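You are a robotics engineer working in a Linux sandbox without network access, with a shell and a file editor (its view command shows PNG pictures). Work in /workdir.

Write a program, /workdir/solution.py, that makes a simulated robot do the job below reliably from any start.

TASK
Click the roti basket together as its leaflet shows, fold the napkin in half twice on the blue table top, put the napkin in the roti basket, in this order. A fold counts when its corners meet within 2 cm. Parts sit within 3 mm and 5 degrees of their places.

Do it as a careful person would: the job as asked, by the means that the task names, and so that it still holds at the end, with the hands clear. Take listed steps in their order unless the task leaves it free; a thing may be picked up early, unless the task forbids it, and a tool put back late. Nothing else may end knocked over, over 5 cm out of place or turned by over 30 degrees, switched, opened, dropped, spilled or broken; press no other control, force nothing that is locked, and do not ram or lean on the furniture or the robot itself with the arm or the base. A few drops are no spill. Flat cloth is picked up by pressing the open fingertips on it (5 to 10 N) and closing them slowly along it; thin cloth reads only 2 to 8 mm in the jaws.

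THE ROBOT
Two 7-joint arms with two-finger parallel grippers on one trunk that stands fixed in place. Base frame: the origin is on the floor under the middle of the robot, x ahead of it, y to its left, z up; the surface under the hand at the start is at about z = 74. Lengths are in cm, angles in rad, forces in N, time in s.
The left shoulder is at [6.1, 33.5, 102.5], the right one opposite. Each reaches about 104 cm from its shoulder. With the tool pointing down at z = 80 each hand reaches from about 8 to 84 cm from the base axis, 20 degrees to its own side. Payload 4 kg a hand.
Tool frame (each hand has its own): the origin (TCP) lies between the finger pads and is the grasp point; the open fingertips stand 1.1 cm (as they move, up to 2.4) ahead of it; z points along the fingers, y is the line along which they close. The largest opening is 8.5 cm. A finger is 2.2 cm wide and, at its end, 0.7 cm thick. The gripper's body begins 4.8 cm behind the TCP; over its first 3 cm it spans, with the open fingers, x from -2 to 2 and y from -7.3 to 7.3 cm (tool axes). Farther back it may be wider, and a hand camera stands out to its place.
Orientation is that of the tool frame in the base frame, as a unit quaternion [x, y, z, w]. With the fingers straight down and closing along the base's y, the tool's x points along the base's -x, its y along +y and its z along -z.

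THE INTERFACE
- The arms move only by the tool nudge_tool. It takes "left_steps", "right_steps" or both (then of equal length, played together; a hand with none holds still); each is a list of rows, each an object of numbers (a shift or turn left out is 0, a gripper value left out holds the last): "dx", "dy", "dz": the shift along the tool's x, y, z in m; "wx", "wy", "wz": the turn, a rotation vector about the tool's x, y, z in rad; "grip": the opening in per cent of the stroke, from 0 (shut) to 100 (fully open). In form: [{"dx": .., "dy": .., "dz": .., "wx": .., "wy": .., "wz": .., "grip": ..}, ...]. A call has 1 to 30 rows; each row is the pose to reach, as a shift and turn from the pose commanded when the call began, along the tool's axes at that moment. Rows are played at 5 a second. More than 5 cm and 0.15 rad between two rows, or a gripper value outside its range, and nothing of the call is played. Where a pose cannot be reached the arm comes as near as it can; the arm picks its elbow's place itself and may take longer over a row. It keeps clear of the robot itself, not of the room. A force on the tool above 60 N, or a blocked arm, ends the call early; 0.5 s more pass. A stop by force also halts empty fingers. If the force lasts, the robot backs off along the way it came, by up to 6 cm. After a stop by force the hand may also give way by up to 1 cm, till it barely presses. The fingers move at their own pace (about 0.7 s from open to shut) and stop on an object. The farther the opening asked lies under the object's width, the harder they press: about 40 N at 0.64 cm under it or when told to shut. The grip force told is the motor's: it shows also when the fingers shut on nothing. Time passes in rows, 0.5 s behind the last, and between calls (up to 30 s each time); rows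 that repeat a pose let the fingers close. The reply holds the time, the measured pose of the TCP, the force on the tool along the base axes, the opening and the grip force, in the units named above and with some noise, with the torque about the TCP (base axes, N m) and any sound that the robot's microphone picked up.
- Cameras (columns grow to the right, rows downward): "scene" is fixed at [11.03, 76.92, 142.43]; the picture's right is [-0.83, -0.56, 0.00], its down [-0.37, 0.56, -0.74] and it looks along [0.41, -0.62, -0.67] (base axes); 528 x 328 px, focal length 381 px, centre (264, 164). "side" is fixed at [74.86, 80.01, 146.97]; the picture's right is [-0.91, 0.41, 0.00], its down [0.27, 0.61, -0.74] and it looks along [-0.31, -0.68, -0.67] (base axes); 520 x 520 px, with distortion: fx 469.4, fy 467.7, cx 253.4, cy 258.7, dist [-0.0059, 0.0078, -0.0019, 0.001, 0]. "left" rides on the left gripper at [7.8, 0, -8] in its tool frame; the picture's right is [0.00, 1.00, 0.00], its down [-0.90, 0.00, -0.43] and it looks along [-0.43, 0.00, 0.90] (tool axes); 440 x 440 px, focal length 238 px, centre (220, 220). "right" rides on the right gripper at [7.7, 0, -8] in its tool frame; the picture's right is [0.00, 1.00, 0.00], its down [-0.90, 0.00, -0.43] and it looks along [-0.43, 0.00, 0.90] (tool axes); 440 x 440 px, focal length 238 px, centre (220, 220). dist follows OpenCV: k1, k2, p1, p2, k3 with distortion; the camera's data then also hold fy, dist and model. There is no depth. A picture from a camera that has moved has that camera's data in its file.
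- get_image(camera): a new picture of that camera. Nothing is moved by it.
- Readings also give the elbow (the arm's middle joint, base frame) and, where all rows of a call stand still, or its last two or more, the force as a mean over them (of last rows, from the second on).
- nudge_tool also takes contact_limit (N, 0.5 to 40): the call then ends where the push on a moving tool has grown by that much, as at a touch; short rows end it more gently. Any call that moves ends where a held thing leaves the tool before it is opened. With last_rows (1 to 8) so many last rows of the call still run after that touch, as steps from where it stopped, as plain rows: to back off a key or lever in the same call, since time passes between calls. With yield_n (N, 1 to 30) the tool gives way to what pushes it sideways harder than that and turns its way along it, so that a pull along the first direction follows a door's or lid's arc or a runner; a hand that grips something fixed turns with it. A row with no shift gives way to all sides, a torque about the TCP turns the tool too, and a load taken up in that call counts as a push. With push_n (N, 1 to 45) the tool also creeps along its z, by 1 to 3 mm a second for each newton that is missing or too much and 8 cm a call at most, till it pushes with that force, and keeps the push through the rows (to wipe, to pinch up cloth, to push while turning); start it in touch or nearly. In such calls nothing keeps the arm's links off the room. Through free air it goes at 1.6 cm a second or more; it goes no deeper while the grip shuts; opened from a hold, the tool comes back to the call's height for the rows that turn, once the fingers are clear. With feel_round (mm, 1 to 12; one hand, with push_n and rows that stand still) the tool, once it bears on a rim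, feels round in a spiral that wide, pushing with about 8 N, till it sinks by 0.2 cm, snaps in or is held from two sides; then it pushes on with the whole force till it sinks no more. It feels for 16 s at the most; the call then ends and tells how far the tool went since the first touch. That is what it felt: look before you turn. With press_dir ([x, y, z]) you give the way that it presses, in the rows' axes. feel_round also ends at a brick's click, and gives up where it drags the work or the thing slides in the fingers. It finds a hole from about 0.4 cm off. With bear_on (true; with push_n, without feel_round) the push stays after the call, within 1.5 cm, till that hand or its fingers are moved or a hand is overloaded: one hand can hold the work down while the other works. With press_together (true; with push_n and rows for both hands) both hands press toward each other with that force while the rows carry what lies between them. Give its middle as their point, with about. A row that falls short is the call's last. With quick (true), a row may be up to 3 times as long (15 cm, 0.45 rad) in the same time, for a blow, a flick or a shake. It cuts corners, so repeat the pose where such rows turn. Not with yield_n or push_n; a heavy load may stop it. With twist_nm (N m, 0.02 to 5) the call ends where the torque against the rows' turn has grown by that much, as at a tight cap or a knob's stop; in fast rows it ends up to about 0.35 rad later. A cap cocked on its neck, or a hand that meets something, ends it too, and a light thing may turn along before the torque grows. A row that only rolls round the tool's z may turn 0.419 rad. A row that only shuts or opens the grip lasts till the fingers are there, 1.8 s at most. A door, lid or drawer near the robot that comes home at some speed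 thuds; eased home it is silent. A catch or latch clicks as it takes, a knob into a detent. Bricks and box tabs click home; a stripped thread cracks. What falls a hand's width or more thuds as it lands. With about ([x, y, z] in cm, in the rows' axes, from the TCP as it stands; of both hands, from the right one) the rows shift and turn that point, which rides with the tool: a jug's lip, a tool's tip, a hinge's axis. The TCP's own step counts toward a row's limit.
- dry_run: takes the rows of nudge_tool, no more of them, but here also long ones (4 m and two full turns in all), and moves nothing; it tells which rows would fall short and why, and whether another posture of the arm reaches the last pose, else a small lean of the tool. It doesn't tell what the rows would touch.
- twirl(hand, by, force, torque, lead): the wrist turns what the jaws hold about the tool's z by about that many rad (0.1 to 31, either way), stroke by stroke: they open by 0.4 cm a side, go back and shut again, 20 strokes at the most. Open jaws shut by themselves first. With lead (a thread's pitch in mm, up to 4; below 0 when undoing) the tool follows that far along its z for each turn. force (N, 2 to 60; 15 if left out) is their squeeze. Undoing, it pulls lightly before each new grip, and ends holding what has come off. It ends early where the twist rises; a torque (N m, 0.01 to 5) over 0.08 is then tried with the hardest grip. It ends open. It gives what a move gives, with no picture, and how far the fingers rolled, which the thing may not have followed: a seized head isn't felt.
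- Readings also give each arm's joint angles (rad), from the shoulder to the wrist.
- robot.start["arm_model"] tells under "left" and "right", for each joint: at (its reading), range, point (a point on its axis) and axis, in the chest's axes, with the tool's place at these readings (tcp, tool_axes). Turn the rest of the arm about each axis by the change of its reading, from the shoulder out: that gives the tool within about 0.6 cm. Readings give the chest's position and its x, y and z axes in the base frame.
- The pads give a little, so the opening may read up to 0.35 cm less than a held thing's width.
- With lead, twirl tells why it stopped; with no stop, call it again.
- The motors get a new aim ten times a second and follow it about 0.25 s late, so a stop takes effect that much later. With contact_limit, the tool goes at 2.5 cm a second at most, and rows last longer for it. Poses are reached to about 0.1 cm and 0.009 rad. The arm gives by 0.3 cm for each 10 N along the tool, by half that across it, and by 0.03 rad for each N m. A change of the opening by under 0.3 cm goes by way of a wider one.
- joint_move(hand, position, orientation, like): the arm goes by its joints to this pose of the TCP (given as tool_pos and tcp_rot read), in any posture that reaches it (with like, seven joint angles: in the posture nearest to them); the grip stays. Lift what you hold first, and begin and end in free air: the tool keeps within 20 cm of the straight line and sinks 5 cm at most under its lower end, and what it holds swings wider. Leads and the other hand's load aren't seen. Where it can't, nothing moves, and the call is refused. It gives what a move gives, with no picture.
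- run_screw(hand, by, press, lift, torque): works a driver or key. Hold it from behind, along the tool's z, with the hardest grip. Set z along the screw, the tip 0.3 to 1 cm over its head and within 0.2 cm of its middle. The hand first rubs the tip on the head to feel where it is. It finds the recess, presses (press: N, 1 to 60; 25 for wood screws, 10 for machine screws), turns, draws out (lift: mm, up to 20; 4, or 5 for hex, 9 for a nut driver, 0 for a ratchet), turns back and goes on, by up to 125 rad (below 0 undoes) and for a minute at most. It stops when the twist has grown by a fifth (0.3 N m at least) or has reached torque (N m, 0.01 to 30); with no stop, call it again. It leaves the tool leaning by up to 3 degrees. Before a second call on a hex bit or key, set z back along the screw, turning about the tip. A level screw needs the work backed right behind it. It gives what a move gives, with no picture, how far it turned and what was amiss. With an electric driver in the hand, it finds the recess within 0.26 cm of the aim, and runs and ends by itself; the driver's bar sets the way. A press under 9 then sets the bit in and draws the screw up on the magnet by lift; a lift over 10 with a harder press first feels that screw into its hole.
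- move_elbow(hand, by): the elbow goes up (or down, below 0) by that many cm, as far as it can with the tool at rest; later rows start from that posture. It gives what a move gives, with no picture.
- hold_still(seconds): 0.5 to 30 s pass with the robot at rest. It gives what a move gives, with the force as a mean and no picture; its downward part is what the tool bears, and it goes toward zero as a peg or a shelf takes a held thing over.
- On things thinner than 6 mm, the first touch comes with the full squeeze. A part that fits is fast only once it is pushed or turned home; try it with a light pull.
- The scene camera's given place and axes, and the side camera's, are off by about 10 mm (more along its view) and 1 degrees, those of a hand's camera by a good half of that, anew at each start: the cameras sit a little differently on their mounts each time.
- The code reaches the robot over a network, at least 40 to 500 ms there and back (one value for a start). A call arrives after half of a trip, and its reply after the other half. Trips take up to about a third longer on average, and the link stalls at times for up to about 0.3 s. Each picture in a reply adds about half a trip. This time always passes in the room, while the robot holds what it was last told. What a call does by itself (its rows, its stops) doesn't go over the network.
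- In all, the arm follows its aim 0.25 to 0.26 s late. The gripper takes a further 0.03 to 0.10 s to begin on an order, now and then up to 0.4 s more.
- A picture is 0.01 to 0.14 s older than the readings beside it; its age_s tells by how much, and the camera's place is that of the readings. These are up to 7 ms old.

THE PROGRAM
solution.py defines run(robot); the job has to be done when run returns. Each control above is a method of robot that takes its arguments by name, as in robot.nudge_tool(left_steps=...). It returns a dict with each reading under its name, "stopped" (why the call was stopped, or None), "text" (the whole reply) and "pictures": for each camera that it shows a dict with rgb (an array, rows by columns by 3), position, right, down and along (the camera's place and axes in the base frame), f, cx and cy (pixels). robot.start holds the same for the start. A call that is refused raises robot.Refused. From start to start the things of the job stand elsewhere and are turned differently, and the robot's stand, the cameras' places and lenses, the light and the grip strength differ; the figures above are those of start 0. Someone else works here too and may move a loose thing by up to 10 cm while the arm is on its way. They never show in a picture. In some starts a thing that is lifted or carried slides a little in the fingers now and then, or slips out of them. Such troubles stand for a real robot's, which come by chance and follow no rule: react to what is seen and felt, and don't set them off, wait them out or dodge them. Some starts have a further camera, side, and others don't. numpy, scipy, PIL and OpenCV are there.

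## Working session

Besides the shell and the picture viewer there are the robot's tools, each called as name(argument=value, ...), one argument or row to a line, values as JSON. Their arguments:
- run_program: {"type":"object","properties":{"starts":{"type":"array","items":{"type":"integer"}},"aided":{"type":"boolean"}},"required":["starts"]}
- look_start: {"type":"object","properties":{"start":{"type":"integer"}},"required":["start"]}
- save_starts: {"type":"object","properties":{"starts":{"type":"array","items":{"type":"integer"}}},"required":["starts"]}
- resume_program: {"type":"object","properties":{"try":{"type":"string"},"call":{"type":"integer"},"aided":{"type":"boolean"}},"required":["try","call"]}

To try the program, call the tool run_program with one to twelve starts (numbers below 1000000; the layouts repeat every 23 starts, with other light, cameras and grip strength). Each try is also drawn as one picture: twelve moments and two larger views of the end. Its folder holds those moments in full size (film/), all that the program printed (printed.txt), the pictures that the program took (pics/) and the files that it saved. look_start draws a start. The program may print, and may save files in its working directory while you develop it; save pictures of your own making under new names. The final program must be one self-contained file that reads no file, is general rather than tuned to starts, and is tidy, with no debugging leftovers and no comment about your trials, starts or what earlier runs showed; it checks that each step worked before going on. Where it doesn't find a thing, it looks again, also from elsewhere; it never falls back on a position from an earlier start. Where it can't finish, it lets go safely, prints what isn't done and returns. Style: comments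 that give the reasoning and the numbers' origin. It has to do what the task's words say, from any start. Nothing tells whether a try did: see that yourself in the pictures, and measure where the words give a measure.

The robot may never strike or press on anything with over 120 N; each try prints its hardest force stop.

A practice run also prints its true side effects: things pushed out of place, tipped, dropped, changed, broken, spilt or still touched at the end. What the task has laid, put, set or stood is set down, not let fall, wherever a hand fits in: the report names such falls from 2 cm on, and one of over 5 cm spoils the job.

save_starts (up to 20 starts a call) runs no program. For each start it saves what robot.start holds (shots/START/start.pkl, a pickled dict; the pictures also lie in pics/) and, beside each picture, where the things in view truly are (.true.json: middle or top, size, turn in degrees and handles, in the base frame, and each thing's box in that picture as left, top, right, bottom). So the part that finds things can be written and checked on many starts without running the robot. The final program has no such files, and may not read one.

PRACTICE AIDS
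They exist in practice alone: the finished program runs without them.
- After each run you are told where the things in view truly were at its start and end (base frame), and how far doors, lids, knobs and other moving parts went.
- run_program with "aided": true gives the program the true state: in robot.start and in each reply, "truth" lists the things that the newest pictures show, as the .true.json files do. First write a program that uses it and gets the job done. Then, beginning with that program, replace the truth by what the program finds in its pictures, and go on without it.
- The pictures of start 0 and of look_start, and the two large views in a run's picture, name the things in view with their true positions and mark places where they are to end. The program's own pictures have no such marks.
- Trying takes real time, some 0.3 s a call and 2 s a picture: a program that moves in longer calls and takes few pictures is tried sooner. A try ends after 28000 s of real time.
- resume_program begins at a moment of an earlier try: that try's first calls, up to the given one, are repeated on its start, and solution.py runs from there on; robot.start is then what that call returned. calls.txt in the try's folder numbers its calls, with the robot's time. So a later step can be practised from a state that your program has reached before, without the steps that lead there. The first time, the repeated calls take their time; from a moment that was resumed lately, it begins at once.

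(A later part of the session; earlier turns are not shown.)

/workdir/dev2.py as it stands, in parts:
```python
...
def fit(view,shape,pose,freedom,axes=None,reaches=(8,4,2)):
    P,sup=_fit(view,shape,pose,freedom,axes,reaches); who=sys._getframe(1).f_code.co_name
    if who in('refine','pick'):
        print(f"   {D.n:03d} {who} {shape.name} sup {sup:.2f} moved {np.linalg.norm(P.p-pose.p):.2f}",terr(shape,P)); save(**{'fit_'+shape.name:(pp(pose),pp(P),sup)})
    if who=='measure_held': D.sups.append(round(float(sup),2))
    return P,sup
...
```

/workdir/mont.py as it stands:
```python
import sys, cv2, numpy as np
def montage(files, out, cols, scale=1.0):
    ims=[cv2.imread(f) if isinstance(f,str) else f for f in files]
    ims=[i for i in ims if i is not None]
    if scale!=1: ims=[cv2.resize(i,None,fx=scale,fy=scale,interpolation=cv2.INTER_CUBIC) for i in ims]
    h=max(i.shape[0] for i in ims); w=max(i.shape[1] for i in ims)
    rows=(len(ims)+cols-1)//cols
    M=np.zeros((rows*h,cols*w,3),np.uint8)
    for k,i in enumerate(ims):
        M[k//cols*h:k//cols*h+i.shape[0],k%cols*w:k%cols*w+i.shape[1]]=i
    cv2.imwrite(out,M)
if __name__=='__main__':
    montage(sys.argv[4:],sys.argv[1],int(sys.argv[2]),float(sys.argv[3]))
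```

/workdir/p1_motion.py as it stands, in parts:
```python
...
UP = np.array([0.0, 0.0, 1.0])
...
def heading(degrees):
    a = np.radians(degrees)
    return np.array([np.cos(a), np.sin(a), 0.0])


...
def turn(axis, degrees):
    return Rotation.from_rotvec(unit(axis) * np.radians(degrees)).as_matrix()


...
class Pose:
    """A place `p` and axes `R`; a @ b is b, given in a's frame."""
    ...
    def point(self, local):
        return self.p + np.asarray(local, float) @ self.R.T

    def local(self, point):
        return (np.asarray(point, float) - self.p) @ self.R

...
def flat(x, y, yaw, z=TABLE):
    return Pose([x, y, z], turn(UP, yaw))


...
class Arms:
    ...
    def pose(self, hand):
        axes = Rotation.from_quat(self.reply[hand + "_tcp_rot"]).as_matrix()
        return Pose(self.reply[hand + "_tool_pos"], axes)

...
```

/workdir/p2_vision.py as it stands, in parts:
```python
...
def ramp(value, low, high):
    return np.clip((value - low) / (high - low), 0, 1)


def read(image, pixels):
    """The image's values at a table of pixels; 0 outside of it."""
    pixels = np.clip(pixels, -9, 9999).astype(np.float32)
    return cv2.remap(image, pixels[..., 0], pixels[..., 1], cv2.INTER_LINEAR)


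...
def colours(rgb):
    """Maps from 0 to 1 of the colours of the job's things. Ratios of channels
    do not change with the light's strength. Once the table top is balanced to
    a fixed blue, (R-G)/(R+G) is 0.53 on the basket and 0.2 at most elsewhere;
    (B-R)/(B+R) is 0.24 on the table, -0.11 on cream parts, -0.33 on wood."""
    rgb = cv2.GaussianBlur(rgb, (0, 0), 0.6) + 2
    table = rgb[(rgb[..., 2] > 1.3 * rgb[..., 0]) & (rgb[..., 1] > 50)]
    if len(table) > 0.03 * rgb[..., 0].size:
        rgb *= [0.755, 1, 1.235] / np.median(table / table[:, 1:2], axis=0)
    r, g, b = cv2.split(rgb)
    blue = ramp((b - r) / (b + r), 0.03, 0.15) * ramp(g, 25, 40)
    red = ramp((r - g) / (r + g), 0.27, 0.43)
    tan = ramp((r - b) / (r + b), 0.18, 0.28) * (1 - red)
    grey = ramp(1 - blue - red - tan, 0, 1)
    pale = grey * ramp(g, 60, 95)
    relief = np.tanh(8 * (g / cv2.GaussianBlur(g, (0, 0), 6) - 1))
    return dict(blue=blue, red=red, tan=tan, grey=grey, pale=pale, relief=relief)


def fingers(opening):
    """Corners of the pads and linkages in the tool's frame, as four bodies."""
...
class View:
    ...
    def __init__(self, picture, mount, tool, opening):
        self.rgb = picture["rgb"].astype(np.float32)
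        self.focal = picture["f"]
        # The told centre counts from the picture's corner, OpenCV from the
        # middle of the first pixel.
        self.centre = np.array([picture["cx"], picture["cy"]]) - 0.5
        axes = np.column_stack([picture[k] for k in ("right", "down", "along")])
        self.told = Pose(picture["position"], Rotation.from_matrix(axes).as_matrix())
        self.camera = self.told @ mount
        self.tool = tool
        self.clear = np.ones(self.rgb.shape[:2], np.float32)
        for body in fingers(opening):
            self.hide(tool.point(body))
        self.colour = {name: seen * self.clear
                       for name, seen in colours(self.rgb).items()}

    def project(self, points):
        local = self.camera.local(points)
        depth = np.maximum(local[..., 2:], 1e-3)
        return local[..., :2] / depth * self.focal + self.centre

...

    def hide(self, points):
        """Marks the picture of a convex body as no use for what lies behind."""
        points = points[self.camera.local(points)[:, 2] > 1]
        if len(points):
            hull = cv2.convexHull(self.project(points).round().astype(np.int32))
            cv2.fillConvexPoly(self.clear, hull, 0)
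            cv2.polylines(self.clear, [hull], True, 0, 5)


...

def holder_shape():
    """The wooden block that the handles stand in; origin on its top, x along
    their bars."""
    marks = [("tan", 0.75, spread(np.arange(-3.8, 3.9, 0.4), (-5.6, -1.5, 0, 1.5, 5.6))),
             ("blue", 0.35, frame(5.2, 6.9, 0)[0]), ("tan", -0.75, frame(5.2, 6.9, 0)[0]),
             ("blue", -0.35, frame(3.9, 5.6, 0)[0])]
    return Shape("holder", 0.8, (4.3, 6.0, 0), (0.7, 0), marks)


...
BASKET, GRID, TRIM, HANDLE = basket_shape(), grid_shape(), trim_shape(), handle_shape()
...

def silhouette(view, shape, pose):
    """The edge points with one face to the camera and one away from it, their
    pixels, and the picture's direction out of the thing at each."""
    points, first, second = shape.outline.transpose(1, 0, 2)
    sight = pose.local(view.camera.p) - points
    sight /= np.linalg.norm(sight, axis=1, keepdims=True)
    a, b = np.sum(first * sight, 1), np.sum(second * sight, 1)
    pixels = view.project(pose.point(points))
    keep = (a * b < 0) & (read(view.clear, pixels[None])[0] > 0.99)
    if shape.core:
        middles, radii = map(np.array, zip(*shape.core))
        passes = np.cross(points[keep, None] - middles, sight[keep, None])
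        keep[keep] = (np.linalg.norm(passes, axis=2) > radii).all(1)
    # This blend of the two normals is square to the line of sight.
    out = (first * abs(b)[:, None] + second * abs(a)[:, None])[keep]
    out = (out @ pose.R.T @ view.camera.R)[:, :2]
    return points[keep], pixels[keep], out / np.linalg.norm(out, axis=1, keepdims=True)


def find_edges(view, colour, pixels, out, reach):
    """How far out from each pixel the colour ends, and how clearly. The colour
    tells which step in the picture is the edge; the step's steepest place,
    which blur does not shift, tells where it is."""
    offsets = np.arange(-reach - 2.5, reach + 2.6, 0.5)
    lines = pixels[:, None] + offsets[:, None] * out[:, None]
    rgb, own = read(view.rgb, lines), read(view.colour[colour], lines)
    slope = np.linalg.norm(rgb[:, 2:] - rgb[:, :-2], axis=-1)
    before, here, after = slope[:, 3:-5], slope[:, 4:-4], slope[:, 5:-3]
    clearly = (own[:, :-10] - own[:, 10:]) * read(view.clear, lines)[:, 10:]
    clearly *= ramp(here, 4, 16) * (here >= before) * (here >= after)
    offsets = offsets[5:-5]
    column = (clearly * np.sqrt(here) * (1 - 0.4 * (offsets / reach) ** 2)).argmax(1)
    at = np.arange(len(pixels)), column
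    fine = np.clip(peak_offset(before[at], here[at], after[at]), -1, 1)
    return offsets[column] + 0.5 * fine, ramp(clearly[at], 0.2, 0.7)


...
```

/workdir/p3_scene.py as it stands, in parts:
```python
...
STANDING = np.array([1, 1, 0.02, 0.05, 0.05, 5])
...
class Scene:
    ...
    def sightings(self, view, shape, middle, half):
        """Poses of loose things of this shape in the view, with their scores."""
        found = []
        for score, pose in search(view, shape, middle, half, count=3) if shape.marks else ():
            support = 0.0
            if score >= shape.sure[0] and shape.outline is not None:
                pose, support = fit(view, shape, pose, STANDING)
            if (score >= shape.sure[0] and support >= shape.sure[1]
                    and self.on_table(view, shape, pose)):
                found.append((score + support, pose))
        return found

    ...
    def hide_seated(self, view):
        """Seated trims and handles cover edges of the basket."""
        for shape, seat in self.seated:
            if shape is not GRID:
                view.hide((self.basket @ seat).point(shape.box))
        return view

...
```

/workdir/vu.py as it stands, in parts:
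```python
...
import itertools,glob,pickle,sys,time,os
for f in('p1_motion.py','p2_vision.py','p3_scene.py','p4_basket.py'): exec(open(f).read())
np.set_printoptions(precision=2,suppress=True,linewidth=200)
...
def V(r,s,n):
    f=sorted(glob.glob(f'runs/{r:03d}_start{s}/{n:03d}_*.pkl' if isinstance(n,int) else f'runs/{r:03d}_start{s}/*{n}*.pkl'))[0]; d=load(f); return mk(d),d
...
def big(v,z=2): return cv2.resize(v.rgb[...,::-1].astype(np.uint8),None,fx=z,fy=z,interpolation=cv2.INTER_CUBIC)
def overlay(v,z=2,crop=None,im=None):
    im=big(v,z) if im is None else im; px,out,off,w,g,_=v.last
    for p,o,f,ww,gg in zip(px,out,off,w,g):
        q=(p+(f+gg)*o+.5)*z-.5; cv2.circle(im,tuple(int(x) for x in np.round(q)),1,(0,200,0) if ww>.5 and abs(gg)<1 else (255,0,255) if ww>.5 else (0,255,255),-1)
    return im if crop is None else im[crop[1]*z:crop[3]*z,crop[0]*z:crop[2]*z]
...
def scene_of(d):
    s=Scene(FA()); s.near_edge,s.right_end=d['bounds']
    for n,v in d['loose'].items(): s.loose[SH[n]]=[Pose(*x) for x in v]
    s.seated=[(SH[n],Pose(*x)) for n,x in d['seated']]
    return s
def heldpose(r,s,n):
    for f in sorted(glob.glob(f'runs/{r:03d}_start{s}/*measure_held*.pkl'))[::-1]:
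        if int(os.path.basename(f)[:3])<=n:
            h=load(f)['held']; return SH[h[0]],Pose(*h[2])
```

View /workdir/v/a.png

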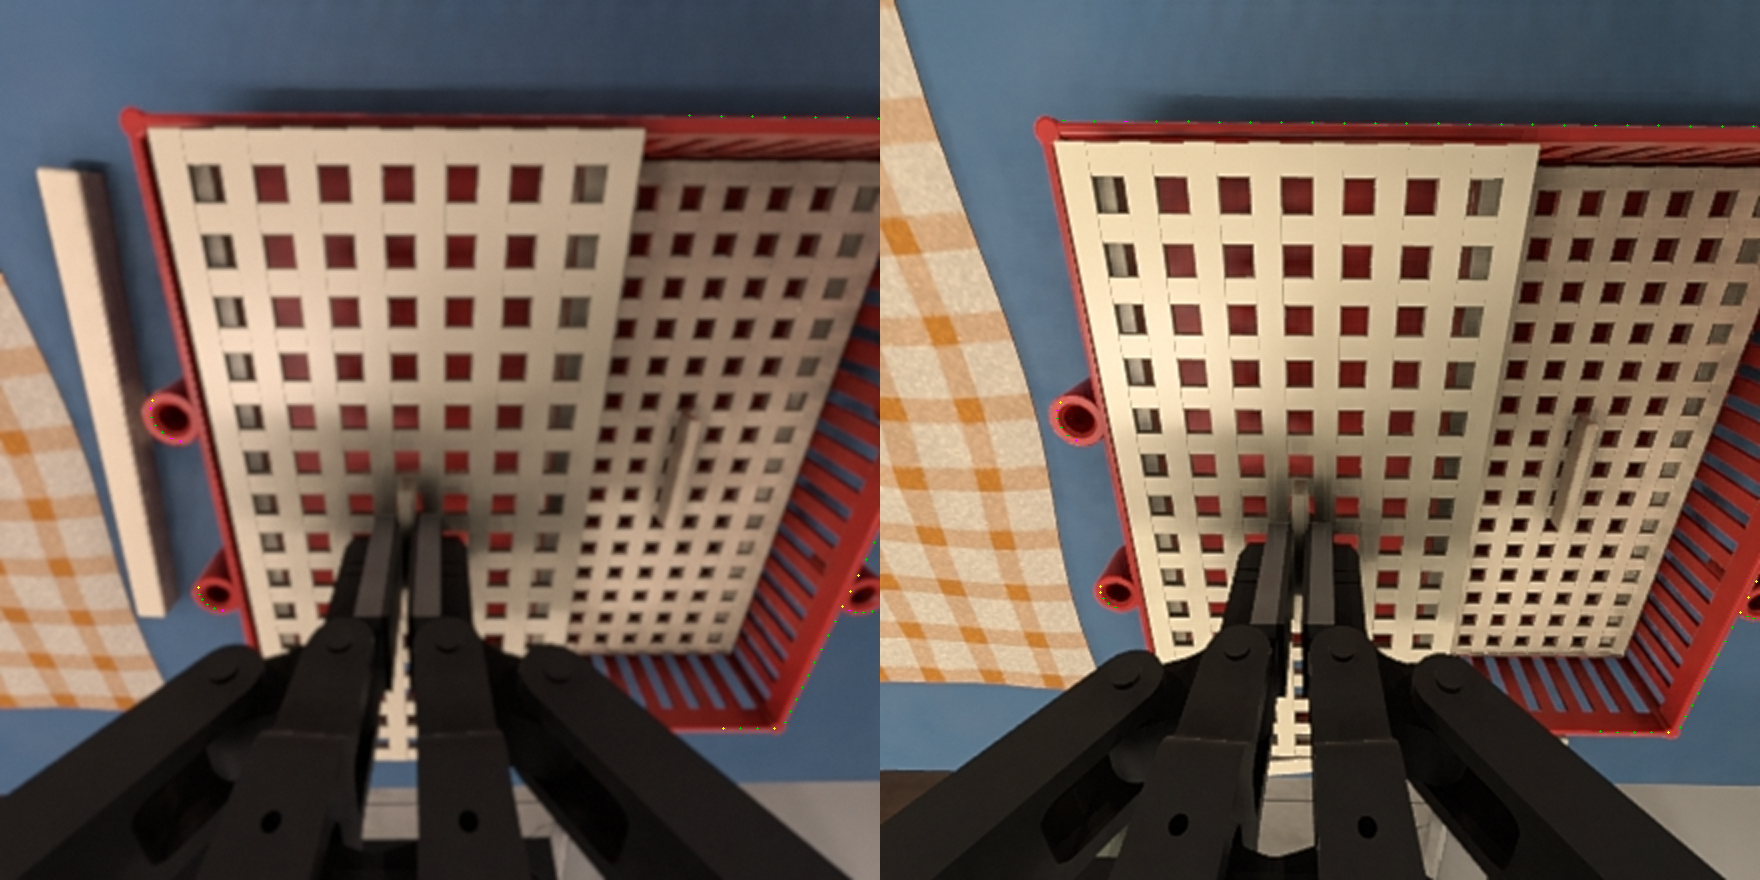

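```bash
cd /workdir && cat t4.py | head -60; cat > t20.py <<'EOF'
exec(open('vu.py').read())
ims=[]
for s,n in((18,59),(7,52),(7,75),(9,64),(18,39),(18,50),(7,34),(7,43)):
    v,d=V(36,s,n); ims.append(big(v,1))
montage(ims,'v/a.png',4,1.1)
EOF
python t20.py
```

```text
exec(open('vt.py').read())
from scipy.spatial import cKDTree
def basket_o(hx,hy,z,band,bx,sx,sy,sr,sz):
    rim,out=frame(10.3,10.3,0,0.7); rim=rim*[hx/10.3,hy/10.3,1]+z*UP
    o=[edges(rim,out,UP),edges(rim-band*out,-out,UP),edges(rim-bx*out-z*UP,out,-UP)]
    return np.vstack(o+[ring_edges(s,sr,UP) for s in spread((-sx,sx),(-sy,sy),sz)])
def grid_o(hx,hy,th,px,py,h,d):
    holes=spread(np.arange(-7,8)*px,np.arange(-2,3)*py); holes=holes[(abs(holes[:,0])>3)|(holes[:,1]!=0)]; sides,out=frame(h,h,0,0.7)
    b=box_edges(9.75,4.75,0,-1); b[:,0]*=[hx/9.75,hy/4.75,th]; o=[b]
    for hole in holes: o+=[edges(hole+sides,-out,UP),edges(hole+sides-d*UP,-out,-UP)]
    return np.vstack(o)
def trim_o(hx,hy,top,bot):
    b=box_edges(8.5,.6,0,-1); b[:,0]*=[hx/8.5,hy/.6,top+bot]; b[:,0,2]+=top; return b
def handle_o(lx,rb,r,z0,cr,c1,c2):
    bend=[(lx-rb+rb*np.sin(a),0,z0+rb*(np.cos(a)-1)) for a in np.radians(np.arange(0,91,10))]
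    half=np.array([(x*(lx-rb)/2,0,z0) for x in np.arange(.2,2,.4)]+bend+[(lx,0,-z) for z in np.linspace(rb+.3,3.3,7)])
    path=np.vstack([half[::-1]*[-1,1,1],half]); o=[tube_edges(path,r)]; HANDLE.core=[(p,r-.03) for p in path]
    for x in(-lx,lx): o+=[ring_edges([x,0,-c1],cr,UP),ring_edges([x,0,-c2],cr,-UP)]
    return np.vstack(o)
J={'basket':(BASKET,basket_o,[10.3,10.3,4.5,.4,.1,11,3.2,.75,4.5],('blook','bdone','griddone','gridlook','cal')),
 'grid':(GRID,grid_o,[9.75,4.75,.3,1.27,1.29,.32,.2],('gridlook','gridpre','cal')),
 'trim':(TRIM,trim_o,[8.5,.6,0,1.3],('trimlook','trimpre','blook','bpre','cal')),
 'handle':(HANDLE,handle_o,[3.2,1.2,.5,0,.7,3.55,3.8],('handlelook','handlepre','handledone','handlehov','gridlook','blook'))}
sh,fn,p,tags=J[sys.argv[1]]; p=np.array(p,float); D=[]
for s in S34:
  for f in sorted(glob.glob(f'runs/034_start{s}/*.pkl')):
    n=int(os.path.basename(f)[:2]); tag=os.path.basename(f).split('_')[1]
    if tag not in tags or (n>29 and sh is BASKET): continue
    d=load(f)
    T=[tpose(t) for t in tru(d,NAME[sh.name]) if t['tilt']<1]
    if not T: continue
    v,d=V(s,n); T=[P for P in T if np.linalg.norm(P.p-v.camera.p)<27 and 30<v.project(P.p)[0]<410 and 30<v.project(P.p)[1]<300]
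    v.colour={sh.colour:v.colour[sh.colour]}
    D+=[[v,P] for P in T]
D=D[:150]; print(len(D)); ONT=np.array([1,1,.001,.001,.001,5])
for it in range(3):
    sh.outline=fn(*p); dO=[(fn(*(p+1e-3*e))[:,0]-fn(*p)[:,0])/1e-3 for e in np.eye(len(p))]; sh.outline=fn(*p); tree=cKDTree(sh.outline[:,0]); A=[];B=[]
    for e in D:
        v,P=e; P,sup=fit(v,sh,P,ONT,(4,2)); e[1]=P
        if sup<.4: continue
        px,out,off,w,g,pts=v.last; i=tree.query(pts)[1]; f=lambda X:np.sum(v.project(X)*out,1); f0=f(P.point(pts)); w=np.sqrt(w/(1+(g/.5)**2))
        Jp=np.stack([(f(P.point(pts+1e-3*d[i]))-f0)/1e-3 for d in dO],1)*w[:,None]; Jq=np.stack([(f((P@flat(*(1e-3*e),0)).point(pts))-f0)/1e-3 for e in np.eye(3)],1)*w[:,None]
        Pr=lambda X:X-Jq@np.linalg.lstsq(Jq,X,rcond=None)[0]; A.append(Pr(Jp)); B.append(Pr(g*w))
    A=np.vstack(A); B=np.concatenate(B); H=A.T@A+np.eye(len(p))*20; p=p-np.linalg.solve(H,A.T@B); print(np.round(p,3).tolist(),'rms',round(B.std(),3))
print(np.sqrt(np.diag(np.linalg.inv(H))).round(3).tolist())
```

View /workdir/v/a.png

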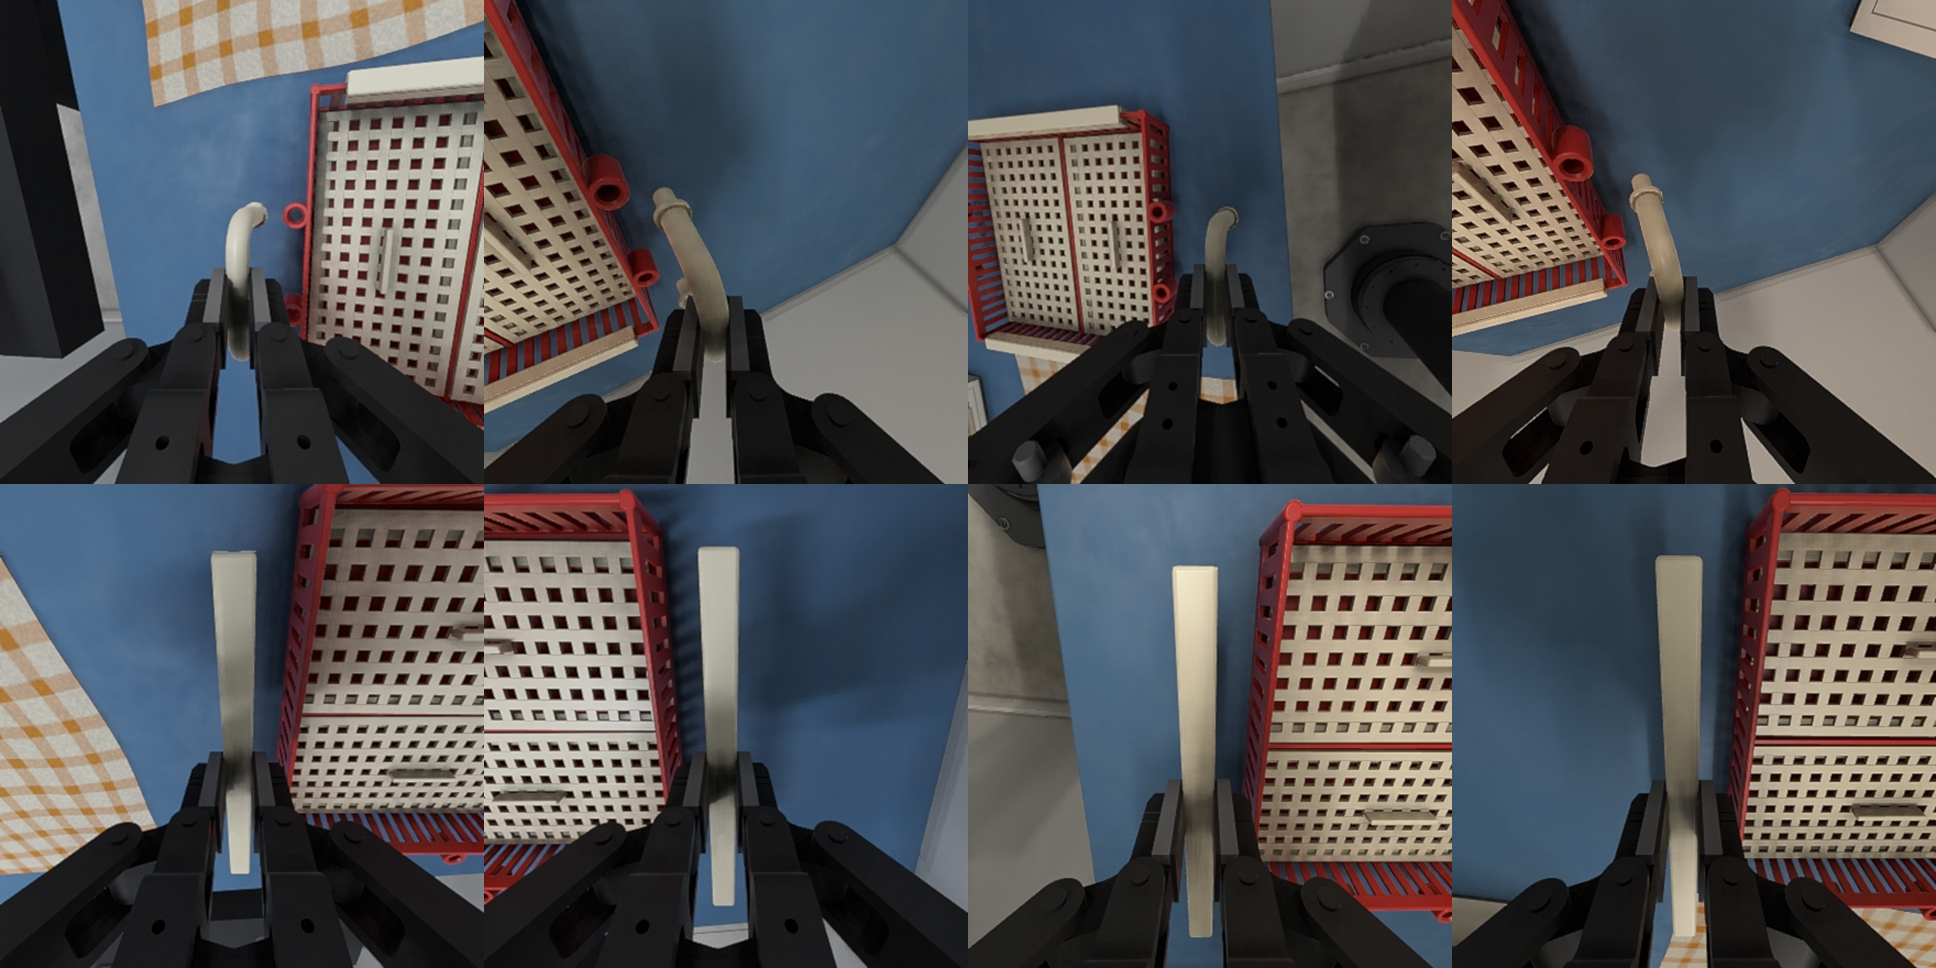

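```bash
cd /workdir && cat > t20.py <<'EOF'
exec(open('vu.py').read())
ims=[]
for s,n,c in((7,52,(40,90,200,330)),(9,64,(40,60,200,300)),(7,34,(230,0,390,240)),(18,59,(210,40,370,280))):
    v,d=V(36,s,n); v.rgb=np.clip(v.rgb*1.6,0,255); ims.append(big(v,4)[c[1]*4:c[3]*4,c[0]*4:c[2]*4])
montage(ims,'v/a.png',4,.75)
EOF
python t20.py
```

```text
(no output)
```

View /workdir/v/a.png

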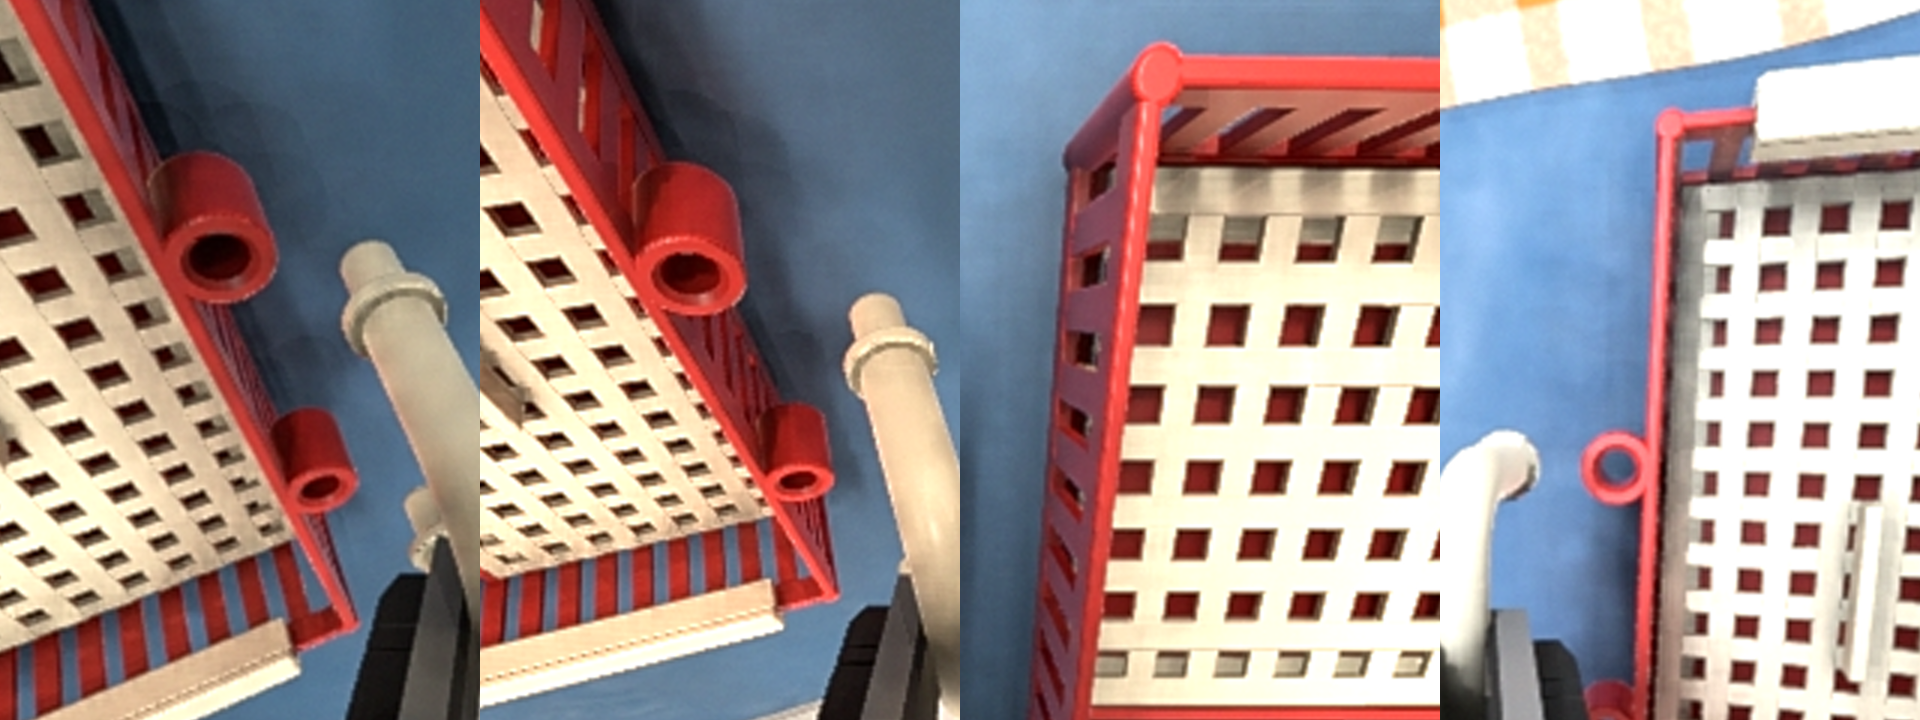

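```bash
cd /workdir && cat > t20.py <<'EOF'
exec(open('vu.py').read())
ims=[]
for s,n in((16,56),(16,68),(9,64),(9,74),(7,75),(18,59)):
    v,d=V(36,s,n); P=v.camera@Pose(*d['held'][2]); P,sup=fit(v,HANDLE,P,[1e-4]*6,None,(2,)); v.rgb=np.clip(v.rgb*1.5,0,255); ims.append(overlay(v,5,(160,130,260,340)))
montage(ims,'v/a.png',6,.65)
EOF
python t20.py
```

```text
(no output)
```

View /workdir/v/a.png

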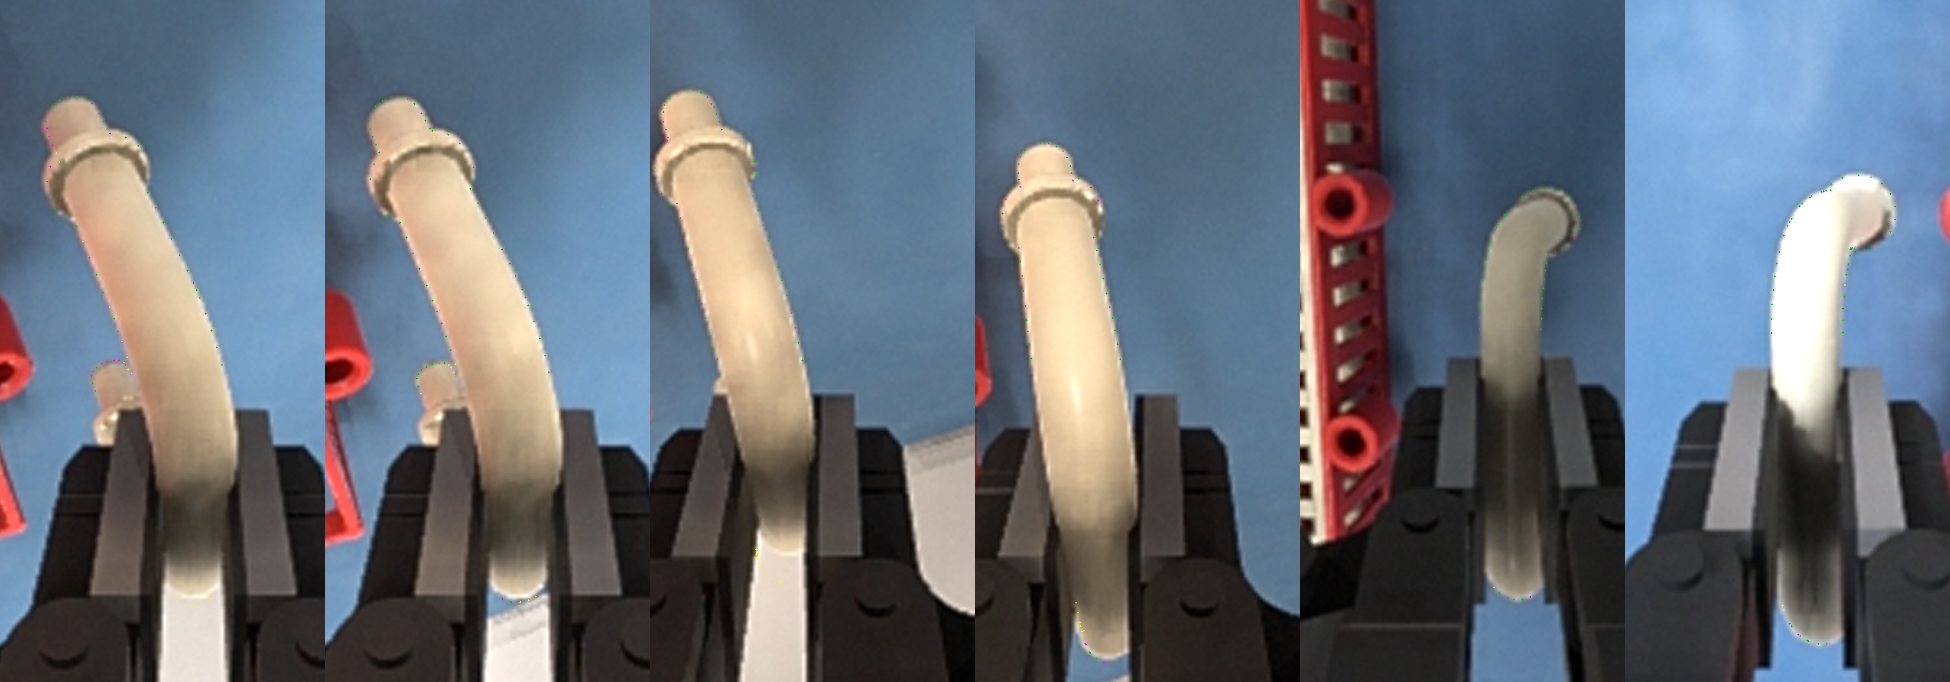

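```bash
cd /workdir && cp p2_vision.py p2_old.py.txt && python - <<'EOF'
s=open('p2_vision.py').read()
a=s.index('    def hide(self, points):'); b=s.index('def holder_shape():')
new='''    def hull(self, points):
        """The corners, in order, of a convex body's picture: their numbers and
        pixels. A body that reaches behind the camera has none."""
        if self.camera.local(points)[:, 2].min() < 1:
            return np.zeros(0, int), np.zeros((0, 2))
        pixels = self.project(points)
        order = cv2.convexHull(pixels.astype(np.float32), returnPoints=False)[:, 0]
        return order, pixels[order]

    def hide(self, bodies, pose):
        """Marks the picture of a thing as no use for what lies behind it."""
        for body in bodies:
            corners = self.hull(pose.point(body))[1].round().astype(np.int32)
            if len(corners):
                cv2.fillConvexPoly(self.clear, corners, 0)
                cv2.polylines(self.clear, [corners], True, 0, 3)


# -------------------------------------------------------------------- shapes

class Shape:
    """How a thing looks, in its own frame; sizes are measured in pictures.

    rest: height of the origin when the thing stands on the table.
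    size: half its length, half its width, and its top over the origin.
    sure: the least score and support (see search and fit) of a true sight.
    marks: (colour, weight, points on one level), to find it by.
    bodies: corners of its convex pieces, to measure it by. They have `colour`.
    backdrop: further pieces, whose own edges are no use."""

    def __init__(self, name, rest, size, sure, marks, bodies=(), colour=None, backdrop=()):
        self.name, self.rest, self.sure, self.marks = name, rest, sure, marks
        self.half, self.top = size[:2], size[2]
        self.bodies, self.colour, self.backdrop = bodies, colour, backdrop
        self.box = block((-size[0], size[0]), (-size[1], size[1]), (-rest, self.top))


def spread(xs, ys, z=0.0):
    return np.array([(x, y, z) for x in xs for y in ys], float)


def frame(half_x, half_y, z, step=0.7):
    """Points round a rectangle."""
    points = []
    for way in (0, 90, 180, 270):
        depth, half = (half_y, half_x) if way % 180 else (half_x, half_y)
        count = round(2 * half / step)
        for along in half * ((2 * np.arange(count) + 1) / count - 1):
            points.append(depth * heading(way) + along * heading(way + 90) + z * UP)
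    return np.array(points)


def block(xs, ys, zs, bevel=0.0):
    """Corners of a box between these bounds, its edges bevelled."""
    corners = np.array(list(itertools.product(xs, ys, zs)), float)
    inward = bevel * np.sign(corners.mean(0) - corners)
    return np.vstack([corners + inward * way for way in 1 - np.eye(3)]) if bevel else corners


def ring(middle, radius, axes=np.eye(3)):
    return Pose(middle, axes).point([radius * heading(a) for a in range(0, 360, 15)])


def post(x, y, radius, zs):
    return np.vstack([ring([x, y, z], radius) for z in zs])


def basket_bodies(rim=(9.88, 10.33, 4.42, 0.1), wall=10.2, corner=(10.1, 0.3, 4.5), socket=(10.92, 3.21, 0.78, 3.1, 4.5)):
    bodies, floor = [], []
    cuts = np.linspace(-10.1, 10.1, 6)
    for way in (0, 90, 180, 270):
        side = flat(0, 0, way, 0)
        for ys in zip(cuts - 0.1, cuts[1:] + 0.1):
            bodies += [side.point(block(rim[:2], ys, (rim[2] - 0.45, rim[2]), rim[3])),
                       side.point(block((10.0, wall), ys, (0, 4)))]
            floor.append(side.point(block((9.3, 10.0), ys, (0, 0.1))))
        bodies.append(side.point(post(corner[0], corner[0], corner[1], (0, corner[2]))))
    bodies += [post(x, y, socket[2], socket[3:]) for x in (-socket[0], socket[0]) for y in (-socket[1], socket[1])]
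    return bodies, floor


def basket_shape():
    """Origin under the floor's middle, x to a wall with sockets."""
    sockets = spread((-10.92, 10.92), (-3.21, 3.21), 4.5)
    rings = np.vstack([sockets + 0.5 * heading(a) for a in range(0, 360, 60)])
    marks = [("red", 1.3, spread((-10.1, 10.1), np.arange(-10, 10.1, 0.5), 4.5)),
             ("red", 0.3, rings), ("red", -0.3, rings[:, [1, 0, 2]]),
             ("red", -0.6, frame(10.9, 10.9, 4.5)), ("red", -0.6, frame(10.9, 10.9, 0))]
    bodies, floor = basket_bodies()
    return Shape("basket", 0.0, (11.7, 10.4, 4.5), (0.55, 0.4), marks, bodies, "red", floor)


def grid_bodies(hx=9.76, hy=4.77, th=0.15, px=1.263, py=1.273, h=0.32, fin=(2.0, 0.2, 0.9), rail=(9.5, 3.6, 4.1)):
    xs = np.r_[-hx, np.add.outer(np.arange(-7, 8) * px, (-h, h)).ravel(), hx]
    ys = np.r_[-hy, np.add.outer(np.arange(-3, 4) * py, (-h, h)).ravel(), hy]
    bodies = [block(x, (-hy, hy), (-th, 0)) for x in xs.reshape(-1, 2)]
    bodies += [block((-hx, hx), y, (-th, 0)) for y in ys.reshape(-1, 2)]
    bodies += [block((-rail[0], rail[0]), (s * rail[1], s * rail[2]), (-0.8, 0)) for s in (-1, 1)]
    return bodies + [block((-fin[0], fin[0]), (-fin[1], fin[1]), (0, fin[2]))]


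def grid_shape():
    """Origin on the plate's top, x along it. It has a fin on top and stands on
    two rails."""
    along, across = np.arange(-7, 8) * 1.263, np.arange(-2, 3) * 1.273
    holes = spread(along, across)
    holes = holes[(abs(holes[:, 0]) > 3) | (holes[:, 1] != 0)]
    crossings = spread(along[1:] - 0.63, np.arange(-2.5, 3) * 1.273)
    marks = [("relief", 0.35, crossings), ("relief", -0.35, holes),
             ("pale", 0.3, frame(9.5, 4.5, 0)), ("pale", -0.3, frame(10.4, 5.4, 0))]
    return Shape("grid", 0.8, (9.8, 4.8, 0.9), (0.6, 0.2), marks, grid_bodies(), "pale")


def trim_bodies(hx=8.5, hy=0.6, top=0.0, low=-1.3, bevel=0.08):
    return [block((-hx, hx), (-hy, hy), (low, top), bevel)]


def trim_shape():
    """Origin on the top, x along it."""
    along, across = np.arange(-8.2, 8.3, 0.2), (-0.3, 0, 0.3)
    top, beside = spread(along, across, -0.3), spread(along, (-1.5, 1.5), -0.3)
    marks = [("pale", 0.6, top), ("tan", -0.5, top), ("blue", 0.4, beside),
             ("red", 0.4, beside), ("pale", -0.3, beside),
             ("pale", -0.2, spread((-9.2, -8.9, 8.9, 9.2), across, -0.3))]
    return Shape("trim", 1.3, (8.5, 0.6, 0), (0.75, 0.7), marks, trim_bodies(), "cream")


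def handle_bodies(leg=3.22, bend=1.44, r=0.51, z0=0.0, collar=(0.69, -3.32, -3.6), peg=(0.4, -4.95)):
    rings = [ring([leg - bend + bend * np.sin(np.radians(a)), 0, z0 + bend * (np.cos(np.radians(a)) - 1)], r, turn([0, 1, 0], 90 + a))
             for a in range(0, 91, 15)]
    rings = [ring([0, 0, z0], r, turn([0, 1, 0], 90))] + rings + [ring([leg, 0, -3.4], r)]
    half = [np.vstack(pair) for pair in zip(rings, rings[1:])]
    half += [post(leg, 0, collar[0], collar[1:]), post(leg, 0, peg[0], (-3.5, peg[1]))]
    return half + [body * [-1, 1, 1] for body in half]


def handle_shape():
    """Origin on the bar's axis, x along it; it rests in its holder. Each leg
    ends in a collar and a peg."""
    return Shape("handle", 5.25, (3.9, 0.7, 0.5), (0, 0.4), [], handle_bodies(), "cream")


'''
s=s[:a]+new+s[b:]
s=s.replace('''        for body in fingers(opening):
            self.hide(tool.point(body))
''','''        self.hide(fingers(opening), tool)
''')
s=s.replace('0)[0])','0))')
s=s.replace('''    relief = np.tanh''','''    cream = (1 - blue - red) * (1 - 0.7 * ramp((r - b) / (r + b), 0.24, 0.32))
    relief = np.tanh''').replace('grey=grey, pale=pale','cream=cream, pale=pale')
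a=s.index('def silhouette('); b=s.index('def find_edges(')
s=s[:a]+'''def silhouette(view, shape, pose):
    """Points on the thing's outline, one in three pixels: in its own frame, in
    the picture, and the picture's direction out of the thing at each."""
    solid, sides = np.zeros_like(view.clear), [np.zeros((0, 10))]
    for number, body in enumerate([*shape.bodies, *shape.backdrop]):
        order, corners = view.hull(pose.point(body))
        if len(order):
            cv2.fillConvexPoly(solid, np.round(16 * corners).astype(np.int32), 1, shift=4)
        if number < len(shape.bodies):
            start = np.hstack([body[order], corners])
            sides.append(np.hstack([start, np.roll(start, -1, 0) - start]))
    sides = np.vstack(sides)
    lengths = np.linalg.norm(sides[:, 8:], axis=1)
    ends = np.cumsum(lengths)
    way = np.arange(1.5, lengths.sum(), 3)
    side = np.searchsorted(ends, way)
    points = sides[side, :3] + sides[side, 5:8] * (1 - (ends[side] - way) / lengths[side])[:, None]
    pixels = view.project(pose.point(points))
    out = sides[side, :7:-1] * [1, -1] / lengths[side, None]
    keep = (read(solid, pixels + 2 * out) < 0.3) & (read(view.clear, pixels) > 0.99)
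    view.ids = (side[keep], (1 - (ends[side] - way) / lengths[side])[keep], sides)  #DEV
    return points[keep], pixels[keep], out[keep]


'''+s[b:]
s=s.replace('''    pixels = np.clip(pixels, -9, 9999).astype(np.float32)
    return cv2.remap(image, pixels[..., 0], pixels[..., 1], cv2.INTER_LINEAR)''','''    table = np.clip(pixels, -9, 9999).astype(np.float32).reshape(-1, *pixels.shape[-2:])
    if not table.size:
        return np.zeros(pixels.shape[:-1])
    values = cv2.remap(image, table[..., 0], table[..., 1], cv2.INTER_LINEAR)
    return values.reshape(pixels.shape[:-1] + image.shape[2:])''')
open('p2_vision.py','w').write(s)
s=open('p3_scene.py').read()
s=s.replace("view.hide((self.basket @ seat).point(shape.box))","view.hide(shape.bodies, self.basket @ seat)").replace("shape.outline is not None","shape.bodies")
open('p3_scene.py','w').write(s)
EOF
cat > t20.py <<'EOF'
exec(open('vu.py').read())
ims=[]
for s,n in((16,56),(7,75),(18,59),(18,39),(19,31),(18,21)):
    v,d=V(36,s,n); sc=scene_of(d); sh,h=heldpose(36,s,n); t=time.time()
    P,sup=fit(v,sh,v.camera@h,[.1,.1,.1,1,1,1],None,(4,2)); im=overlay(v,2); n1=len(v.last[0]); t1=time.time()-t
    sc.hide_seated(v); v.hide(sh.bodies,P); t=time.time()
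    B,sup2=fit(v,BASKET,sc.basket,STANDING); print(s,n,sup,n1,t1,sup2,len(v.last[0]),time.time()-t)
    ims.append(overlay(v,2,im=im)[:700,100:])
montage(ims,'v/a.png',3,.8)
EOF
python t20.py
```

```text
16 56 0.67586076 104 0.03526568412780762 0.5033445 171 0.055058956146240234
7 75 0.90830517 79 0.026506900787353516 0.8069593 145 0.04587841033935547
18 59 0.93771577 88 0.035773515701293945 0.8721059 97 0.05698847770690918
18 39 0.9518065 144 0.01994037628173828 0.6724364 206 0.04017972946166992
19 31 0.8970226 921 0.05370640754699707 0.5476947 295 0.05159401893615723
18 21 0.8856256 972 0.053591012954711914 0.8361155 159 0.03935575485229492
```

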